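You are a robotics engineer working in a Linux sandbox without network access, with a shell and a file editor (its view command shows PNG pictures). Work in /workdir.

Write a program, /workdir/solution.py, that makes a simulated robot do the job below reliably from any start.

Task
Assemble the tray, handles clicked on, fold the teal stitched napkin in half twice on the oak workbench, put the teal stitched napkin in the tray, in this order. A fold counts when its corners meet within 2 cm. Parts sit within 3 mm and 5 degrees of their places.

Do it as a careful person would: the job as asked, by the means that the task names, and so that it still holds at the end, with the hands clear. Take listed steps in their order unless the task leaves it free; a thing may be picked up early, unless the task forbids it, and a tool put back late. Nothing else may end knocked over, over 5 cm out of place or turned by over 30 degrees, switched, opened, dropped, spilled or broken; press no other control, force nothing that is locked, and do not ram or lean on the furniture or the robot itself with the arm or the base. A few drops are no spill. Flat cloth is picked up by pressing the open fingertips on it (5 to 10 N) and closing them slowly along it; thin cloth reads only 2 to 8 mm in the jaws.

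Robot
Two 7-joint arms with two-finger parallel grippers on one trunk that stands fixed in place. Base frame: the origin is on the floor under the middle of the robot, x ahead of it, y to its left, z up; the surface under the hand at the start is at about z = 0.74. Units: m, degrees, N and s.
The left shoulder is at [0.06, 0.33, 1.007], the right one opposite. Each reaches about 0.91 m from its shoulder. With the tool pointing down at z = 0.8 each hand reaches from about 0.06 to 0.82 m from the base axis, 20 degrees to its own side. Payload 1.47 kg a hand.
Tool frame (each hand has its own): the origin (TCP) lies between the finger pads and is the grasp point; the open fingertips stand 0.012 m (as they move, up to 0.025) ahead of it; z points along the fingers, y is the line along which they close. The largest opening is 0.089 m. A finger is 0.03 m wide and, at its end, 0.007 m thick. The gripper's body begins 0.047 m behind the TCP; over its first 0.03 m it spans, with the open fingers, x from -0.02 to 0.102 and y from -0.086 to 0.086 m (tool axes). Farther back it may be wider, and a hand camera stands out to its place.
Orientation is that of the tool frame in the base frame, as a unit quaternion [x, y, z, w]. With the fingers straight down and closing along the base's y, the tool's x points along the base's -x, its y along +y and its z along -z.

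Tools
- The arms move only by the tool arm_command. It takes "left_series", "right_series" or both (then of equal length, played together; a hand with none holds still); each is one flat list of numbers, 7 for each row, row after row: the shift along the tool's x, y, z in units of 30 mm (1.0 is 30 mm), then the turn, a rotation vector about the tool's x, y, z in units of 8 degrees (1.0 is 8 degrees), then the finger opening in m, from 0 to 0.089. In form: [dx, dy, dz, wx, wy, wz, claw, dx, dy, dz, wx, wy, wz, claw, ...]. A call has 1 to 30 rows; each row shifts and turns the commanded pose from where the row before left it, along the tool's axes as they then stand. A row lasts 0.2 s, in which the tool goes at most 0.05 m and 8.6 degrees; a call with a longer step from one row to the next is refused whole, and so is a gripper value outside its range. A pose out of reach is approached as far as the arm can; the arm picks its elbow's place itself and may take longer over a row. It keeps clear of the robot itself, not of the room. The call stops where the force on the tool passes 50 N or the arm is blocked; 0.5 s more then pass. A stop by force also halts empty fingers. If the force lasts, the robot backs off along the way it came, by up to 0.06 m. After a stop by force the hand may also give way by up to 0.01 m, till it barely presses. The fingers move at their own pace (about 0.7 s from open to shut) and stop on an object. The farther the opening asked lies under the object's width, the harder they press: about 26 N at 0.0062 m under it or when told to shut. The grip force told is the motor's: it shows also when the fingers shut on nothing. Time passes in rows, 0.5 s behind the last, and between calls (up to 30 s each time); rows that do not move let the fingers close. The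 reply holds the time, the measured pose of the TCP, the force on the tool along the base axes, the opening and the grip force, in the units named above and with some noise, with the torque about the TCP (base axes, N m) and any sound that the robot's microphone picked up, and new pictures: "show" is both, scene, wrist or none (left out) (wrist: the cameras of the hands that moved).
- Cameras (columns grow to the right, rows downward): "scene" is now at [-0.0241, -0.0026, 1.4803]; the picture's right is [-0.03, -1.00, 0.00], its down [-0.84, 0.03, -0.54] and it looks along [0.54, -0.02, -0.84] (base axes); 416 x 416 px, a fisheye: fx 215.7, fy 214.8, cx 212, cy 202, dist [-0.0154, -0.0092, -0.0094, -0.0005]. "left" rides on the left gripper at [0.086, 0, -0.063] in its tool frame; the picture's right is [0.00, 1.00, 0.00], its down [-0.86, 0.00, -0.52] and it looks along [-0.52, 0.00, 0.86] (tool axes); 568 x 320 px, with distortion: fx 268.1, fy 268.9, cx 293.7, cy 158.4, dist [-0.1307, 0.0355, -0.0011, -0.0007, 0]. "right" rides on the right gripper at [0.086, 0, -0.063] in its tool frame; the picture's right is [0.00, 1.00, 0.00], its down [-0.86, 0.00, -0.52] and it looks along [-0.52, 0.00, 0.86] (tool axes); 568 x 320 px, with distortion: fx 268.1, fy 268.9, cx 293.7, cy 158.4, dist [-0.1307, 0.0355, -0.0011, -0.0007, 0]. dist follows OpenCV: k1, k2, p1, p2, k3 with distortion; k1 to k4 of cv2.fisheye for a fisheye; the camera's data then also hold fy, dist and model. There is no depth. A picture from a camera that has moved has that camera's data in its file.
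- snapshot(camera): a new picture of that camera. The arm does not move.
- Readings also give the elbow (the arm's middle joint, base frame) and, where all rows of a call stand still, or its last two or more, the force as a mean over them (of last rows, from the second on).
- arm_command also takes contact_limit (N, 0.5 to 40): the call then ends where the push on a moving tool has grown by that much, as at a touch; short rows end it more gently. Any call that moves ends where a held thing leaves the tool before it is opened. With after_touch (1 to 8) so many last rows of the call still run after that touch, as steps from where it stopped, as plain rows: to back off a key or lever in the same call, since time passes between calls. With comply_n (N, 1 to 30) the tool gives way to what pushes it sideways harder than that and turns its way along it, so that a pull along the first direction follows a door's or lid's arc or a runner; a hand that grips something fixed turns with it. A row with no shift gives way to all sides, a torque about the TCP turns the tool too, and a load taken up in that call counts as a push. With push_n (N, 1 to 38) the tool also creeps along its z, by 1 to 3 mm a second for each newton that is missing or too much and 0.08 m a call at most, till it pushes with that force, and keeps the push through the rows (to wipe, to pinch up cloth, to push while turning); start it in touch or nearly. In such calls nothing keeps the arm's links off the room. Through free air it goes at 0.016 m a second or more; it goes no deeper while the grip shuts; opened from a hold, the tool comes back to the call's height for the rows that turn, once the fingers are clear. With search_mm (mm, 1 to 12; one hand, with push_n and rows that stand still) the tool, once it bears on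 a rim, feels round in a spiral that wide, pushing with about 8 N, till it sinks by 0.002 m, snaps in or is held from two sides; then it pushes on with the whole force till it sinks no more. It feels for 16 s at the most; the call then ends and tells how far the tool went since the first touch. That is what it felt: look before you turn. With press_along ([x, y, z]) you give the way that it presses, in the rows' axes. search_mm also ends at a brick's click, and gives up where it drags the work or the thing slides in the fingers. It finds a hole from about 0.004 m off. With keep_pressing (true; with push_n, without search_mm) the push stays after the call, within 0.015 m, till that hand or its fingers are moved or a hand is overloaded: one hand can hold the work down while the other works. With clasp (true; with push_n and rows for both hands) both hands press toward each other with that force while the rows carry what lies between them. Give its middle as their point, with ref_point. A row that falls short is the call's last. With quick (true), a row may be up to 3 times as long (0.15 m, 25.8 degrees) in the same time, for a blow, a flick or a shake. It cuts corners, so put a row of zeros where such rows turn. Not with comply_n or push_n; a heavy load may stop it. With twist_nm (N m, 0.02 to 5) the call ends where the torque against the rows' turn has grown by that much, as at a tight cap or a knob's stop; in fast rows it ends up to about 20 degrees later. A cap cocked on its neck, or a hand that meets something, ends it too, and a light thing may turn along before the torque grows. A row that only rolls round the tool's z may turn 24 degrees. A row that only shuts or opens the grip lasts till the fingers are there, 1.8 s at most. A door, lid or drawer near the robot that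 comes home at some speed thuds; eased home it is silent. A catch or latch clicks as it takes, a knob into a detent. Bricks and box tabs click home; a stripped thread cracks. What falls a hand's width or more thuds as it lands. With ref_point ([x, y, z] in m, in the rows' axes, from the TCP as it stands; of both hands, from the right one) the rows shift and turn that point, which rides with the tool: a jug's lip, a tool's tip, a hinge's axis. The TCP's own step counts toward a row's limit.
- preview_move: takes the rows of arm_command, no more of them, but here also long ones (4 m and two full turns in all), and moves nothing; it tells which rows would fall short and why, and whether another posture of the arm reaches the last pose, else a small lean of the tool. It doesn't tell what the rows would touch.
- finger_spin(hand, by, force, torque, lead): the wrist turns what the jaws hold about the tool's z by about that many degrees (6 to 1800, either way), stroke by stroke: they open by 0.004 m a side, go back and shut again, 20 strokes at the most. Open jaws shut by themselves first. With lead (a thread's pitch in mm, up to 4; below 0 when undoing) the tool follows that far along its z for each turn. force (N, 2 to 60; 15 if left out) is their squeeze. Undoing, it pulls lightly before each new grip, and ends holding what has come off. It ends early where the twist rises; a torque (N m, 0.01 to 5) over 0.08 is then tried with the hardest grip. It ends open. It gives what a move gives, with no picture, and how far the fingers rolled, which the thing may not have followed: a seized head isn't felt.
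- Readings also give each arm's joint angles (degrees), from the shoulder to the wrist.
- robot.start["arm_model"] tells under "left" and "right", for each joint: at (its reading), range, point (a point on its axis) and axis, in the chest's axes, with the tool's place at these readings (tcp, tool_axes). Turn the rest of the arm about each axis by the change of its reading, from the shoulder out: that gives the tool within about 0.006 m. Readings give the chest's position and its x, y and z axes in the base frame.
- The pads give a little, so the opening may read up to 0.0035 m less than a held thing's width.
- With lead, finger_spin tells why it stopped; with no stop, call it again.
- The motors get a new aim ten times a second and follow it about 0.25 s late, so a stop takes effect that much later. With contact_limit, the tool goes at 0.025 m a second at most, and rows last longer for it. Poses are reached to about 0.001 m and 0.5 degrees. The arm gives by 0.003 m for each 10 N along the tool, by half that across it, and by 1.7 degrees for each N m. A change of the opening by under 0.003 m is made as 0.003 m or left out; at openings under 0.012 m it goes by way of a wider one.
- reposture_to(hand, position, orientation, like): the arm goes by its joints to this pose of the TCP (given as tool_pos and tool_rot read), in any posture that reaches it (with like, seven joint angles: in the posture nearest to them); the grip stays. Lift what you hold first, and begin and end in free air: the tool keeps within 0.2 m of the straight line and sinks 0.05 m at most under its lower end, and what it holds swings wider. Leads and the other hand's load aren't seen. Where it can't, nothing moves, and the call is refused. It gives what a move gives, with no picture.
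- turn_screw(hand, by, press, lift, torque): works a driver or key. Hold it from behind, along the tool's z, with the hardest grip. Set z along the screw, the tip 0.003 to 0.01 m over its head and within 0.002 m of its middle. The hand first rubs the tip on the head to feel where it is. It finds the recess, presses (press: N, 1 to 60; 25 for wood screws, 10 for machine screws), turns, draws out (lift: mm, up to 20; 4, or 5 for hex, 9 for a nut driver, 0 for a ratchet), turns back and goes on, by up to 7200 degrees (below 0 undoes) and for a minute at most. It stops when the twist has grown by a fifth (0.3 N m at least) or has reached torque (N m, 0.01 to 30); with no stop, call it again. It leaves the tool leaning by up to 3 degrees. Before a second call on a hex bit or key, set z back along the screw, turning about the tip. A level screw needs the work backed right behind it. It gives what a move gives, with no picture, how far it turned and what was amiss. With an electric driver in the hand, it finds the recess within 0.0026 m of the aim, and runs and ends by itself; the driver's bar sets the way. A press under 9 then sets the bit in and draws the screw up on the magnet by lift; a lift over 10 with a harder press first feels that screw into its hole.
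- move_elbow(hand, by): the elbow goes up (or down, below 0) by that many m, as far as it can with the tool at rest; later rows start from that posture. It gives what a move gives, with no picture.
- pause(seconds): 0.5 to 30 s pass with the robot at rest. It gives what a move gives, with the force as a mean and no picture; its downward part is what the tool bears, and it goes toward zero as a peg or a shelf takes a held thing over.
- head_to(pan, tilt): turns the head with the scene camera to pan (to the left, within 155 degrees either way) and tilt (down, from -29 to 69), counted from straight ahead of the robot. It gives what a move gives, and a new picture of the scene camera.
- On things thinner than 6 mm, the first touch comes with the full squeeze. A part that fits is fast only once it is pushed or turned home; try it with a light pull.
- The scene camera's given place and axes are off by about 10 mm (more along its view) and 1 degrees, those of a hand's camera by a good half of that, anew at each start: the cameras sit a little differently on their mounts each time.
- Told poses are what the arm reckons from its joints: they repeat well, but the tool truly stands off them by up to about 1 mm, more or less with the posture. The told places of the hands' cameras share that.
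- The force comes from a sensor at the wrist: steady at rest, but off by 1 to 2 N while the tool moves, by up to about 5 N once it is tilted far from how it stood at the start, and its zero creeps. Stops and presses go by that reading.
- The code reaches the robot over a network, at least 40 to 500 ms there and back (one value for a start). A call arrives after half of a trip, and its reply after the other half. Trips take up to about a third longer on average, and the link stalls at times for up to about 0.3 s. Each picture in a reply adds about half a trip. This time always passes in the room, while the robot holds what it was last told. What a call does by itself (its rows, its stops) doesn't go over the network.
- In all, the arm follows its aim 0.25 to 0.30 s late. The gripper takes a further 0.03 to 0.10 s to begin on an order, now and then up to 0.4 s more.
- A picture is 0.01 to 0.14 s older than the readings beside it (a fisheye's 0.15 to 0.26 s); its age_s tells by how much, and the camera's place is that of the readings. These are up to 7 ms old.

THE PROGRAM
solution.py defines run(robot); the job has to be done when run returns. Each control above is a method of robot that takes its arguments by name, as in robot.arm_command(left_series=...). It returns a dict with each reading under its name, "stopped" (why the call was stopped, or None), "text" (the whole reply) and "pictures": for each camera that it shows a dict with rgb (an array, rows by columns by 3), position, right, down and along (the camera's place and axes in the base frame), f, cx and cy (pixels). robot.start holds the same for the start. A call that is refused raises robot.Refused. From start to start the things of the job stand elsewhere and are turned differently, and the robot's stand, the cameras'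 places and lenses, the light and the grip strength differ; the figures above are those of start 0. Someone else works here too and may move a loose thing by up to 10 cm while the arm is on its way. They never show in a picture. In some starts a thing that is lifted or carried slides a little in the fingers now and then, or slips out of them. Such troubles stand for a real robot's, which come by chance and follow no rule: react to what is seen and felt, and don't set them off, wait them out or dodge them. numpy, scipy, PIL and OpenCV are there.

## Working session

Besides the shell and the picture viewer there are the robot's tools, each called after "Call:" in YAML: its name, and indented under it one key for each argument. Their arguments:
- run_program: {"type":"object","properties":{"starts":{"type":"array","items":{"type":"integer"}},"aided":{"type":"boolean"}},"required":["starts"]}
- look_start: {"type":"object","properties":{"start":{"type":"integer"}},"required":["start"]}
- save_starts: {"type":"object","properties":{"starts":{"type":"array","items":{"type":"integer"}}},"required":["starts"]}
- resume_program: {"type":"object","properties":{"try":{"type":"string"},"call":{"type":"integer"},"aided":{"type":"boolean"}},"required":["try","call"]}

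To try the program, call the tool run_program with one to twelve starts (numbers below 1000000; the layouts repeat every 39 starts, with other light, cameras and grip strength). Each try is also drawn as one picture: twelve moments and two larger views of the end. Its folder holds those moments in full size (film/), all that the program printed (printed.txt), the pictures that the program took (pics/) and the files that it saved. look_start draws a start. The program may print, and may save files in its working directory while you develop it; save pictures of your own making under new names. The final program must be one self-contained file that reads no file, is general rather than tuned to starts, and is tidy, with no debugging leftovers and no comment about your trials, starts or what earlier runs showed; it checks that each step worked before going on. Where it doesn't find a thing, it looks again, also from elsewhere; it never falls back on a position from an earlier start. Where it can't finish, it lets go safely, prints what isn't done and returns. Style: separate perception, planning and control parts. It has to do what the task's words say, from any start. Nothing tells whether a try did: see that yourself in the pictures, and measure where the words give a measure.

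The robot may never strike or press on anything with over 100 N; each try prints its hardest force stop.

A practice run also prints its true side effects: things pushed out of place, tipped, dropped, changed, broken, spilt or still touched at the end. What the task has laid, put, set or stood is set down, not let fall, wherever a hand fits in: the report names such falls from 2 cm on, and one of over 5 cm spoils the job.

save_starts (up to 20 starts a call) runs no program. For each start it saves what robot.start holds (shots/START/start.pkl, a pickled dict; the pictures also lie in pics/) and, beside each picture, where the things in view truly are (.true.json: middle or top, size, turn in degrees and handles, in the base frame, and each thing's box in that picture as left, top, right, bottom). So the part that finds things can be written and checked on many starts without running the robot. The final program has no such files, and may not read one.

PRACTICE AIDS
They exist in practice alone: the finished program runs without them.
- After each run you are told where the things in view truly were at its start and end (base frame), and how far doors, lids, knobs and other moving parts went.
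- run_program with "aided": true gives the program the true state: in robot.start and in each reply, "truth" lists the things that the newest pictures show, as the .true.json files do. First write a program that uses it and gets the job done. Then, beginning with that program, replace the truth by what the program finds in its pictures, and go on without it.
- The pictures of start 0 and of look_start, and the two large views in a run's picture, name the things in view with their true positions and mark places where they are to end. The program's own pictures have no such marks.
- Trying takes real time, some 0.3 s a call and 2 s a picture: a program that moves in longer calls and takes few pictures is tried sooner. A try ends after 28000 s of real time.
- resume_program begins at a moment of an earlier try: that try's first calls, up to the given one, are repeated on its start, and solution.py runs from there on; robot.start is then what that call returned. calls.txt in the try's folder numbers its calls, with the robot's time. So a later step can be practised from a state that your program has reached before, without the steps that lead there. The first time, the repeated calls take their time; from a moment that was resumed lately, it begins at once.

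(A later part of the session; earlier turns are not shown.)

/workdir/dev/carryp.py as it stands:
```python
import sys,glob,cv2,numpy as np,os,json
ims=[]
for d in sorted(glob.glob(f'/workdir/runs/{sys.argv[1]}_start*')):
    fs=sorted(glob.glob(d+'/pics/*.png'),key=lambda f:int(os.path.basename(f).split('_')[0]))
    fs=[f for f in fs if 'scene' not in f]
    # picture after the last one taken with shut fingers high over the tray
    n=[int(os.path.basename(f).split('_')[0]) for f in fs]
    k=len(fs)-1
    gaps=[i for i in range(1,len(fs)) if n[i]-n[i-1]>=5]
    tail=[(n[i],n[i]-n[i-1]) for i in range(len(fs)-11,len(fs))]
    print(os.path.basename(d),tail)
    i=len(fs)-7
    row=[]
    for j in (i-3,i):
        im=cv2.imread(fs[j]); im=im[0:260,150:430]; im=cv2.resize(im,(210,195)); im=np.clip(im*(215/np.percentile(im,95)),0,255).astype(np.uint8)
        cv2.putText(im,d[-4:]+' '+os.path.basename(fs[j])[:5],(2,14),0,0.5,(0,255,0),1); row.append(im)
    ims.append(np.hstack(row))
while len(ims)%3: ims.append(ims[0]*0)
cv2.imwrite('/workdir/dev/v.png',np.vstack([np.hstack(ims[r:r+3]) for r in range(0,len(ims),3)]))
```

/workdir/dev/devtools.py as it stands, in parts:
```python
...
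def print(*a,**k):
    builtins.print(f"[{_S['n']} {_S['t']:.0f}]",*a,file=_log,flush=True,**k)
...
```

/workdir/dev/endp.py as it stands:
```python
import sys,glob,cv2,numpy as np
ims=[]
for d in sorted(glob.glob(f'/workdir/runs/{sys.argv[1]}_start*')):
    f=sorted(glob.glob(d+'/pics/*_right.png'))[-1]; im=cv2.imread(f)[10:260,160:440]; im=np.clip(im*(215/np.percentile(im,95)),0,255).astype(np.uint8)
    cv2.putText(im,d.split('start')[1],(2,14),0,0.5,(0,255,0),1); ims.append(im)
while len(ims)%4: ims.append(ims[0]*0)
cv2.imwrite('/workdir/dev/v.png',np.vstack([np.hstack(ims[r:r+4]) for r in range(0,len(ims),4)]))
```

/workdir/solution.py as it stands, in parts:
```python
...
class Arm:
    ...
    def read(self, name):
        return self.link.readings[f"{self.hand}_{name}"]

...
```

Call:
run_program:
  starts: [2036,2037,2038,2039,2040,2041,2042,2043,2044,2045]

```text
start 2036: the program ran to its end; ended at 609 s after 337 calls; force stops 0; side effects: none; picture: runs/086_start2036/film.png
truly, at the start (base frame, m): notched tray side middle [0.688, -0.22, 0.767], turned 0.0 degrees; plain tray side middle [0.688, -0.266, 0.763], turned 0.0 degrees; notched tray side middle [0.688, -0.312, 0.767], turned 0.0 degrees; plain tray side middle [0.688, -0.358, 0.763], turned 0.0 degrees; brass handle middle [0.747, -0.39, 0.75], turned 167.0 degrees; brass handle middle [0.593, -0.392, 0.75], turned -5.0 degrees; teal stitched napkin middle [0.663, 0.224, 0.741], its own corners [[0.819, 0.137, 0.741], [0.754, 0.372, 0.742], [0.515, 0.309, 0.741], [0.581, 0.074, 0.743]], 100% lying open; oak workbench top [0.698, -0.39, 0.74], turned -90.0 degrees; tray top [0.688, -0.075, 0.754], turned -90.0 degrees
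truly, at the end (base frame, m): notched tray side middle [0.69, 0.01, 0.771], turned 0.0 degrees; plain tray side middle [0.773, -0.073, 0.767], turned 90.0 degrees; notched tray side middle [0.69, -0.157, 0.771], turned 0.0 degrees; plain tray side middle [0.606, -0.073, 0.767], turned 90.0 degrees; teal stitched napkin middle [0.691, -0.073, 0.758], its own corners [[0.635, -0.132, 0.756], [0.634, -0.127, 0.763], [0.631, -0.134, 0.761], [0.63, -0.126, 0.758]], 27% lying open; oak workbench top [0.698, -0.39, 0.74], turned -90.0 degrees; tray top [0.689, -0.074, 0.754], turned -90.0 degrees; tray parts board middle [0.689, -0.209, 0.751], turned -90.0 degrees
Done: the tray is assembled and the folded napkin lies in it.

start 2037: the program ran to its end; ended at 628 s after 349 calls; force stops 0; side effects: none; picture: runs/086_start2037/film.png
truly, at the start (base frame, m): notched tray side middle [0.638, -0.17, 0.767], turned 0.0 degrees; plain tray side middle [0.638, -0.216, 0.763], turned 0.0 degrees; notched tray side middle [0.638, -0.262, 0.767], turned 0.0 degrees; plain tray side middle [0.638, -0.308, 0.763], turned 0.0 degrees; brass handle middle [0.679, -0.122, 0.758], turned -66.0 degrees; brass handle middle [0.636, -0.13, 0.756], turned -69.0 degrees; teal stitched napkin middle [0.619, 0.284, 0.741], its own corners [[0.781, 0.208, 0.741], [0.7, 0.438, 0.742], [0.466, 0.359, 0.741], [0.547, 0.128, 0.743]], 100% lying open; oak workbench top [0.648, -0.34, 0.74], turned -90.0 degrees; tray top [0.638, -0.025, 0.754], turned -90.0 degrees; napkin tray middle [0.638, -0.025, 0.75], turned -90.0 degrees; tray parts board middle [0.638, -0.16, 0.751], turned -90.0 degrees
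truly, at the end (base frame, m): notched tray side middle [0.64, 0.059, 0.771], turned 0.0 degrees; plain tray side middle [0.723, -0.024, 0.767], turned 90.0 degrees; notched tray side middle [0.64, -0.108, 0.771], turned 0.0 degrees; plain tray side middle [0.556, -0.024, 0.767], turned 90.0 degrees; teal stitched napkin middle [0.64, -0.026, 0.759], its own corners [[0.586, -0.086, 0.756], [0.579, -0.077, 0.763], [0.578, -0.084, 0.761], [0.582, -0.078, 0.758]], 26% lying open; oak workbench top [0.648, -0.34, 0.74], turned -90.0 degrees; tray top [0.639, -0.025, 0.754], turned -90.0 degrees
Done: the tray is assembled and the folded napkin lies in it.

start 2038: the program ran to its end; ended at 791 s after 428 calls; force stops 0; side effects: none; picture: runs/086_start2038/film.png
truly, at the start (base frame, m): notched tray side middle [0.638, -0.27, 0.767], turned 0.0 degrees; plain tray side middle [0.638, -0.316, 0.763], turned 0.0 degrees; notched tray side middle [0.638, -0.362, 0.767], turned 0.0 degrees; plain tray side middle [0.638, -0.408, 0.763], turned 0.0 degrees; brass handle middle [0.738, -0.508, 0.75], turned -98.0 degrees; brass handle middle [0.52, -0.516, 0.748], turned 21.0 degrees; teal stitched napkin middle [0.68, 0.162, 0.741], its own corners [[0.837, 0.077, 0.741], [0.77, 0.311, 0.742], [0.532, 0.246, 0.741], [0.599, 0.011, 0.743]], 100% lying open; oak workbench top [0.648, -0.44, 0.74], turned -90.0 degrees; tray top [0.638, -0.125, 0.754], turned -90.0 degrees; napkin tray middle [0.638, -0.125, 0.75], turned -90.0 degrees
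truly, at the end (base frame, m): plain tray side middle [0.722, -0.125, 0.767], turned 90.0 degrees; notched tray side middle [0.639, -0.208, 0.771], turned 0.0 degrees; plain tray side middle [0.555, -0.125, 0.767], turned 90.0 degrees; teal stitched napkin middle [0.64, -0.126, 0.758], its own corners [[0.584, -0.185, 0.757], [0.58, -0.177, 0.764], [0.583, -0.187, 0.763], [0.578, -0.177, 0.76]], 27% lying open; oak workbench top [0.648, -0.44, 0.74], turned -90.0 degrees; tray top [0.639, -0.124, 0.754], turned -90.0 degrees; tray parts board middle [0.638, -0.258, 0.751], turned -90.0 degrees
Mishap: a handle slipped out of the fingers.
Done: the tray is assembled and the folded napkin lies in it.

start 2039: the program ran to its end; ended at 614 s after 348 calls; force stops 0; side effects: none; picture: runs/086_start2039/film.png
truly, at the start (base frame, m): notched tray side middle [0.638, -0.12, 0.767], turned 0.0 degrees; plain tray side middle [0.638, -0.166, 0.763], turned 0.0 degrees; notched tray side middle [0.638, -0.212, 0.767], turned 0.0 degrees; plain tray side middle [0.638, -0.258, 0.763], turned 0.0 degrees; brass handle middle [0.76, -0.385, 0.744], turned 28.0 degrees; brass handle middle [0.546, -0.341, 0.75], turned -95.0 degrees; teal stitched napkin middle [0.658, 0.313, 0.741], its own corners [[0.801, 0.205, 0.741], [0.768, 0.447, 0.742], [0.523, 0.416, 0.741], [0.556, 0.175, 0.743]], 100% lying open; oak workbench top [0.648, -0.29, 0.74], turned -90.0 degrees; tray top [0.638, 0.025, 0.754], turned -90.0 degrees; napkin tray middle [0.638, 0.025, 0.75], turned -90.0 degrees; tray parts board middle [0.638, -0.11, 0.751], turned -90.0 degrees
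truly, at the end (base frame, m): notched tray side middle [0.64, 0.111, 0.771], turned 0.0 degrees; plain tray side middle [0.723, 0.028, 0.767], turned 90.0 degrees; notched tray side middle [0.64, -0.056, 0.771], turned 0.0 degrees; plain tray side middle [0.556, 0.028, 0.767], turned 90.0 degrees; brass handle middle [0.64, 0.111, 0.792], turned 180.0 degrees; brass handle middle [0.64, -0.055, 0.792], turned 180.0 degrees; teal stitched napkin middle [0.639, 0.031, 0.76], its own corners [[0.587, -0.028, 0.757], [0.581, -0.018, 0.759], [0.58, -0.024, 0.759], [0.577, -0.021, 0.757]], 26% lying open; oak workbench top [0.648, -0.29, 0.74], turned -90.0 degrees; tray top [0.639, 0.027, 0.754], turned -90.0 degrees
Done: the tray is assembled and the folded napkin lies in it.

start 2040: the program ran to its end; ended at 716 s after 367 calls; force stops 0; side effects: none; picture: runs/086_start2040/film.png
truly, at the start (base frame, m): notched tray side middle [0.688, -0.27, 0.767], turned 0.0 degrees; plain tray side middle [0.688, -0.316, 0.763], turned 0.0 degrees; notched tray side middle [0.688, -0.362, 0.767], turned 0.0 degrees; plain tray side middle [0.688, -0.408, 0.763], turned 0.0 degrees; brass handle middle [0.745, -0.5, 0.75], turned -105.0 degrees; brass handle middle [0.567, -0.49, 0.748], turned 24.0 degrees; teal stitched napkin middle [0.642, 0.208, 0.741], its own corners [[0.715, 0.045, 0.741], [0.803, 0.273, 0.742], [0.574, 0.364, 0.741], [0.486, 0.137, 0.743]], 100% lying open; oak workbench top [0.698, -0.44, 0.74], turned -90.0 degrees; tray top [0.688, -0.125, 0.754], turned -90.0 degrees
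truly, at the end (base frame, m): plain tray side middle [0.773, -0.123, 0.767], turned 90.0 degrees; notched tray side middle [0.69, -0.206, 0.771], turned 0.0 degrees; plain tray side middle [0.607, -0.122, 0.767], turned 90.0 degrees; teal stitched napkin middle [0.69, -0.12, 0.76], its own corners [[0.637, -0.169, 0.755], [0.629, -0.173, 0.759], [0.636, -0.18, 0.757], [0.628, -0.16, 0.755]], 27% lying open; oak workbench top [0.698, -0.44, 0.74], turned -90.0 degrees; tray top [0.69, -0.124, 0.754], turned -90.0 degrees; tray parts board middle [0.689, -0.259, 0.751], turned -90.0 degrees
Mishap: the fingers missed a handle.
Done: the tray is assembled and the folded napkin lies in it.

start 2041: the program ran to its end; ended at 689 s after 366 calls; force stops 0; side effects: none; picture: runs/086_start2041/film.png
truly, at the start (base frame, m): notched tray side middle [0.588, -0.22, 0.767], turned 0.0 degrees; plain tray side middle [0.588, -0.266, 0.763], turned 0.0 degrees; notched tray side middle [0.588, -0.312, 0.767], turned 0.0 degrees; plain tray side middle [0.588, -0.358, 0.763], turned 0.0 degrees; brass handle middle [0.758, -0.283, 0.744], turned -58.0 degrees; brass handle middle [0.502, -0.395, 0.75], turned -167.0 degrees; teal stitched napkin middle [0.577, 0.235, 0.741], its own corners [[0.739, 0.159, 0.741], [0.658, 0.389, 0.742], [0.424, 0.31, 0.741], [0.505, 0.079, 0.743]], 100% lying open; oak workbench top [0.598, -0.39, 0.74], turned -90.0 degrees; tray top [0.588, -0.075, 0.754], turned -90.0 degrees; napkin tray middle [0.588, -0.075, 0.75], turned -90.0 degrees; tray parts board middle [0.588, -0.21, 0.751], turned -90.0 degrees
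truly, at the end (base frame, m): notched tray side middle [0.59, 0.011, 0.771], turned 0.0 degrees; plain tray side middle [0.673, -0.072, 0.767], turned 90.0 degrees; notched tray side middle [0.59, -0.156, 0.771], turned 0.0 degrees; plain tray side middle [0.506, -0.072, 0.767], turned 90.0 degrees; teal stitched napkin middle [0.59, -0.071, 0.759], its own corners [[0.533, -0.132, 0.756], [0.528, -0.115, 0.758], [0.53, -0.123, 0.759], [0.526, -0.124, 0.758]], 26% lying open; oak workbench top [0.598, -0.39, 0.74], turned -90.0 degrees; tray top [0.59, -0.074, 0.754], turned -90.0 degrees; tray parts board middle [0.589, -0.209, 0.751], turned -90.0 degrees; reel stand leaflet middle [0.856, 0.73, 1.133], turned -90.0 degrees
Mishap: the fingers got no hold of the napkin's lower layer.
Done: the tray is assembled and the folded napkin lies in it.

start 2042: the program ran to its end; ended at 672 s after 373 calls; force stops 0; side effects: none; picture: runs/086_start2042/film.png
truly, at the start (base frame, m): notched tray side middle [0.688, -0.27, 0.767], turned 0.0 degrees; plain tray side middle [0.688, -0.316, 0.763], turned 0.0 degrees; notched tray side middle [0.688, -0.362, 0.767], turned 0.0 degrees; plain tray side middle [0.688, -0.408, 0.763], turned 0.0 degrees; brass handle middle [0.722, -0.49, 0.75], turned 109.0 degrees; brass handle middle [0.666, -0.491, 0.75], turned 20.0 degrees; teal stitched napkin middle [0.674, 0.175, 0.741], its own corners [[0.836, 0.099, 0.741], [0.755, 0.329, 0.742], [0.521, 0.25, 0.741], [0.602, 0.019, 0.743]], 100% lying open; oak workbench top [0.698, -0.44, 0.74], turned -90.0 degrees; tray top [0.688, -0.125, 0.754], turned -90.0 degrees
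truly, at the end (base frame, m): notched tray side middle [0.691, -0.042, 0.771], turned 0.0 degrees; plain tray side middle [0.774, -0.125, 0.767], turned 90.0 degrees; notched tray side middle [0.69, -0.208, 0.771], turned 0.0 degrees; plain tray side middle [0.607, -0.125, 0.767], turned 90.0 degrees; teal stitched napkin middle [0.688, -0.122, 0.76], its own corners [[0.642, -0.185, 0.755], [0.631, -0.176, 0.762], [0.64, -0.189, 0.759], [0.635, -0.179, 0.757]], 26% lying open; oak workbench top [0.698, -0.44, 0.74], turned -90.0 degrees; tray top [0.69, -0.124, 0.754], turned -90.0 degrees; tray parts board middle [0.689, -0.259, 0.751], turned -90.0 degrees
Done: the tray is assembled and the folded napkin lies in it.

start 2043: the program ran to its end; ended at 694 s after 366 calls; force stops 0; side effects: none; picture: runs/086_start2043/film.png
truly, at the start (base frame, m): notched tray side middle [0.688, -0.22, 0.767], turned 0.0 degrees; plain tray side middle [0.688, -0.266, 0.763], turned 0.0 degrees; notched tray side middle [0.688, -0.312, 0.767], turned 0.0 degrees; plain tray side middle [0.688, -0.358, 0.763], turned 0.0 degrees; brass handle middle [0.775, -0.421, 0.75], turned 64.0 degrees; brass handle middle [0.573, -0.417, 0.749], turned 170.0 degrees; teal stitched napkin middle [0.639, 0.217, 0.741], its own corners [[0.785, 0.112, 0.741], [0.746, 0.353, 0.742], [0.502, 0.317, 0.741], [0.54, 0.076, 0.743]], 100% lying open; oak workbench top [0.698, -0.39, 0.74], turned -90.0 degrees; tray top [0.688, -0.075, 0.754], turned -90.0 degrees; napkin tray middle [0.688, -0.075, 0.75], turned -90.0 degrees
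truly, at the end (base frame, m): notched tray side middle [0.69, 0.008, 0.771], turned 0.0 degrees; plain tray side middle [0.773, -0.076, 0.767], turned 90.0 degrees; notched tray side middle [0.69, -0.159, 0.771], turned 0.0 degrees; plain tray side middle [0.607, -0.076, 0.767], turned 90.0 degrees; teal stitched napkin middle [0.693, -0.074, 0.76], its own corners [[0.639, -0.135, 0.755], [0.638, -0.129, 0.763], [0.638, -0.137, 0.761], [0.633, -0.127, 0.759]], 26% lying open; oak workbench top [0.698, -0.39, 0.74], turned -90.0 degrees; tray top [0.69, -0.075, 0.754], turned -90.0 degrees; tray parts board middle [0.689, -0.209, 0.751], turned -90.0 degrees
Mishap: a handle slipped out of the fingers.
Done: the tray is assembled and the folded napkin lies in it.

start 2044: the program ran to its end; ended at 614 s after 342 calls; force stops 0; side effects: none; picture: runs/086_start2044/film.png
truly, at the start (base frame, m): notched tray side middle [0.688, -0.27, 0.767], turned 0.0 degrees; plain tray side middle [0.688, -0.316, 0.763], turned 0.0 degrees; notched tray side middle [0.688, -0.362, 0.767], turned 0.0 degrees; plain tray side middle [0.688, -0.408, 0.763], turned 0.0 degrees; brass handle middle [0.762, -0.494, 0.75], turned -5.0 degrees; brass handle middle [0.584, -0.502, 0.75], turned -127.0 degrees; teal stitched napkin middle [0.745, 0.173, 0.741], its own corners [[0.827, 0.014, 0.741], [0.903, 0.246, 0.742], [0.669, 0.325, 0.741], [0.593, 0.093, 0.743]], 100% lying open; oak workbench top [0.698, -0.44, 0.74], turned -90.0 degrees; tray top [0.688, -0.125, 0.754], turned -90.0 degrees
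truly, at the end (base frame, m): plain tray side middle [0.773, -0.123, 0.767], turned 90.0 degrees; notched tray side middle [0.69, -0.207, 0.771], turned 0.0 degrees; plain tray side middle [0.607, -0.123, 0.767], turned 90.0 degrees; teal stitched napkin middle [0.69, -0.123, 0.76], its own corners [[0.635, -0.179, 0.756], [0.632, -0.175, 0.762], [0.631, -0.183, 0.761], [0.63, -0.173, 0.758]], 27% lying open; oak workbench top [0.698, -0.44, 0.74], turned -90.0 degrees; tray top [0.69, -0.124, 0.754], turned -90.0 degrees; tray parts board middle [0.689, -0.259, 0.751], turned -90.0 degrees
Done: the tray is assembled and the folded napkin lies in it.

start 2045: the program ran to its end; ended at 757 s after 430 calls; force stops 0; side effects: none; picture: runs/086_start2045/film.png
truly, at the start (base frame, m): notched tray side middle [0.638, -0.12, 0.767], turned 0.0 degrees; plain tray side middle [0.638, -0.166, 0.763], turned 0.0 degrees; notched tray side middle [0.638, -0.212, 0.767], turned 0.0 degrees; plain tray side middle [0.638, -0.258, 0.763], turned 0.0 degrees; brass handle middle [0.724, -0.347, 0.75], turned -95.0 degrees; brass handle middle [0.549, -0.373, 0.748], turned -100.0 degrees; teal stitched napkin middle [0.645, 0.323, 0.741], its own corners [[0.758, 0.183, 0.741], [0.786, 0.426, 0.742], [0.54, 0.457, 0.741], [0.513, 0.214, 0.743]], 100% lying open; oak workbench top [0.648, -0.29, 0.74], turned -90.0 degrees; tray top [0.638, 0.025, 0.754], turned -90.0 degrees; napkin tray middle [0.638, 0.025, 0.75], turned -90.0 degrees
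truly, at the end (base frame, m): notched tray side middle [0.64, 0.11, 0.771], turned 0.0 degrees; plain tray side middle [0.723, 0.027, 0.767], turned 90.0 degrees; notched tray side middle [0.64, -0.057, 0.771], turned 0.0 degrees; plain tray side middle [0.556, 0.027, 0.767], turned 90.0 degrees; brass handle middle [0.64, -0.057, 0.792], turned 0.0 degrees; brass handle middle [0.64, 0.11, 0.792], turned 180.0 degrees; teal stitched napkin middle [0.64, 0.027, 0.759], its own corners [[0.588, -0.032, 0.756], [0.58, -0.024, 0.763], [0.578, -0.032, 0.761], [0.581, -0.025, 0.758]], 26% lying open; oak workbench top [0.648, -0.29, 0.74], turned -90.0 degrees; tray top [0.639, 0.026, 0.754], turned -90.0 degrees
Mishap: a handle slipped out of the fingers.
Mishap: a handle slipped out of the fingers.
Mishap: the fingers missed a handle.
Mishap: the fingers got no hold of the napkin's lower layer.
Done: the tray is assembled and the folded napkin lies in it.
```

```bash
cd /workdir; python3 dev/endp.py 086; cp dev/v.png dev/v2.png; python3 dev/carryp.py 086 | cut -c1-140
```

```text
086_start2036 [(343, 2), (348, 5), (352, 4), (357, 5), (366, 9), (369, 3), (371, 2), (373, 2), (375, 2), (377, 2), (379, 2)]
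086_start2037 [(359, 3), (362, 3), (365, 3), (371, 6), (379, 8), (382, 3), (384, 2), (386, 2), (388, 2), (391, 3), (393, 2)]
086_start2038 [(445, 3), (448, 3), (451, 3), (456, 5), (465, 9), (468, 3), (470, 2), (472, 2), (474, 2), (476, 2), (478, 2)]
086_start2039 [(357, 2), (361, 4), (364, 3), (369, 5), (378, 9), (381, 3), (383, 2), (385, 2), (387, 2), (389, 2), (391, 2)]
086_start2040 [(378, 3), (383, 5), (386, 3), (392, 6), (400, 8), (403, 3), (405, 2), (407, 2), (409, 2), (411, 2), (413, 2)]
086_start2041 [(379, 2), (382, 3), (386, 4), (391, 5), (400, 9), (403, 3), (405, 2), (407, 2), (409, 2), (411, 2), (413, 2)]
086_start2042 [(380, 5), (383, 3), (388, 5), (397, 9), (405, 8), (408, 3), (410, 2), (412, 2), (415, 3), (417, 2), (419, 2)]
086_start2043 [(378, 2), (382, 4), (385, 3), (391, 6), (399, 8), (402, 3), (404, 2), (406, 2), (408, 2), (410, 2), (412, 2)]
086_start2044 [(350, 2), (355, 5), (359, 4), (364, 5), (373, 9), (376, 3), (378, 2), (380, 2), (382, 2), (384, 2), (386, 2)]
086_start2045 [(444, 2), (447, 3), (450, 3), (456, 6), (464, 8), (467, 3), (469, 2), (471, 2), (473, 2), (475, 2), (477, 2)]
```

View /workdir/dev/v2.png

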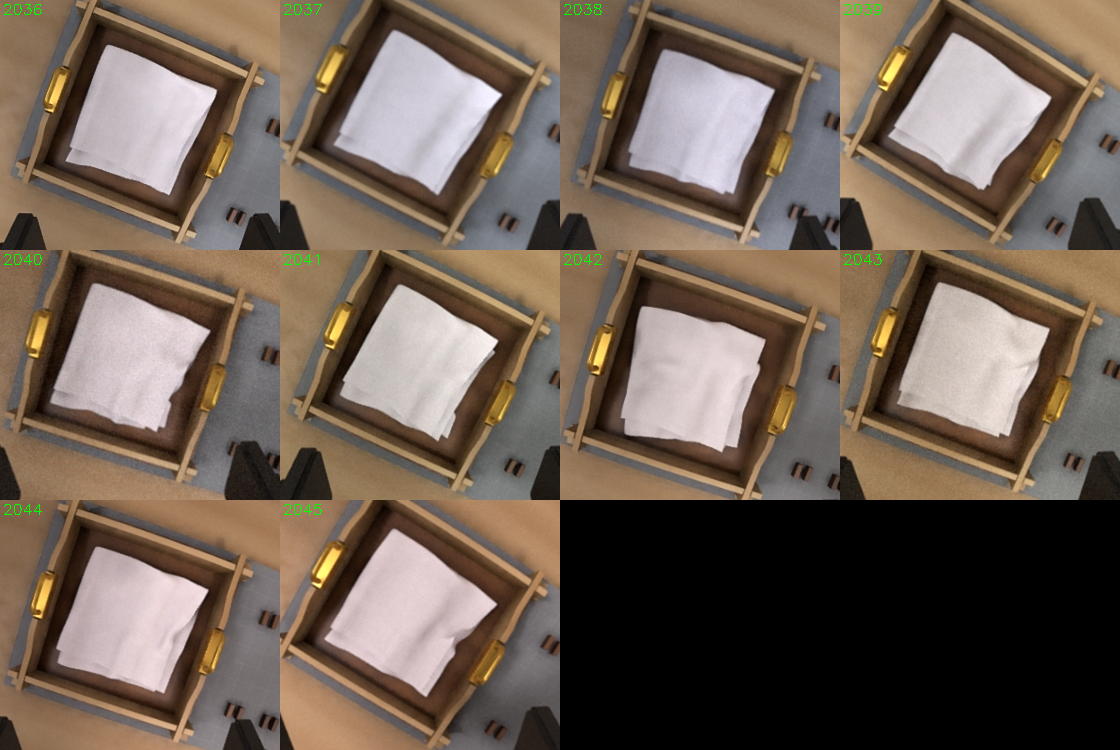

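View /workdir/dev/v.png

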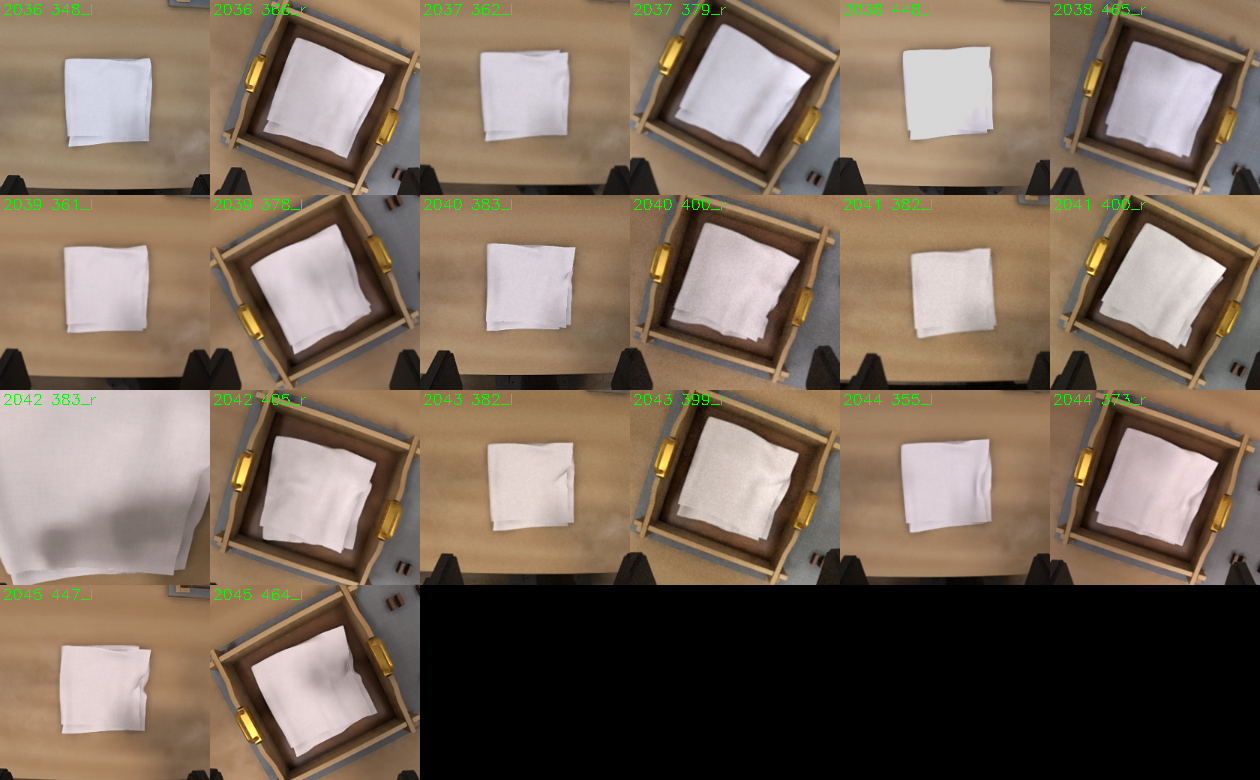

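```bash
cd /workdir; cat dev/src_086/*.py | cmp - solution.py && echo same-as-tested; sed -n 1,22p solution.py; grep -n "print(" solution.py; grep -n -i "truth\|pickle\|open(\|imwrite\|imread\|debug\|TODO\|aided\|earlier run\|start [0-9]" solution.py; python3 - <<'EOF'
import ast,re,itertools,numpy as np
s=open('/workdir/solution.py').read(); t=ast.parse(s)
names={n.name for n in ast.walk(t) if isinstance(n,(ast.FunctionDef,ast.ClassDef))}
print('unused:',[n for n in names if not n.startswith('__') and len(re.findall(r'\b'+n+r'\b',s))<2])
C={2036:[[635,-132,756],[634,-127,763],[631,-134,761],[630,-126,758]],2037:[[586,-86,756],[579,-77,763],[578,-84,761],[582,-78,758]],
2038:[[584,-185,757],[580,-177,764],[583,-187,763],[578,-177,760]],2039:[[587,-28,757],[581,-18,759],[580,-24,759],[577,-21,757]],
2040:[[637,-169,755],[629,-173,759],[636,-180,757],[628,-160,755]],2041:[[533,-132,756],[528,-115,758],[530,-123,759],[526,-124,758]],
2042:[[642,-185,755],[631,-176,762],[640,-189,759],[635,-179,757]],2043:[[639,-135,755],[638,-129,763],[638,-137,761],[633,-127,759]],
2044:[[635,-179,756],[632,-175,762],[631,-183,761],[630,-173,758]],2045:[[588,-32,756],[580,-24,763],[578,-32,761],[581,-25,758]]}
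print({k:round(max(np.linalg.norm(np.subtract(a,b)) for a,b in itertools.combinations(v,2)),1).item() for k,v in C.items()})
EOF
```

```text
same-as-tested
"""Assemble the napkin tray, click its handles on, fold the napkin twice and lay it in the tray.

Lengths are in metres and angles in degrees; the outlines of parts are listed in millimetres.
"""
import contextlib
import functools
import itertools

import cv2
import numpy as np
from scipy.ndimage import map_coordinates
from scipy.optimize import least_squares
from scipy.spatial.transform import Rotation

MM = 0.001
X, Y, Z = np.eye(3)
RANDOM = np.random.default_rng(0)


class Failed(Exception):
    """The job cannot go on."""

1796:                print(f"Mishap: {mishap}.")
2161:                print(f"Mishap: {mishap}.")
2447:        print("Done: the tray is assembled and the folded napkin lies in it.")
2449:        print(f"Stopped: {reason}. Not done: {', '.join(name for name, _ in steps)}.")
2454:            print(f"While letting go: {mishap}.")
unused: []
{2036: 8.7, 2037: 13.4, 2038: 11.6, 2039: 12.2, 2040: 21.6, 2041: 17.8, 2042: 16.1, 2043: 11.4, 2044: 10.5, 2045: 13.3}
```

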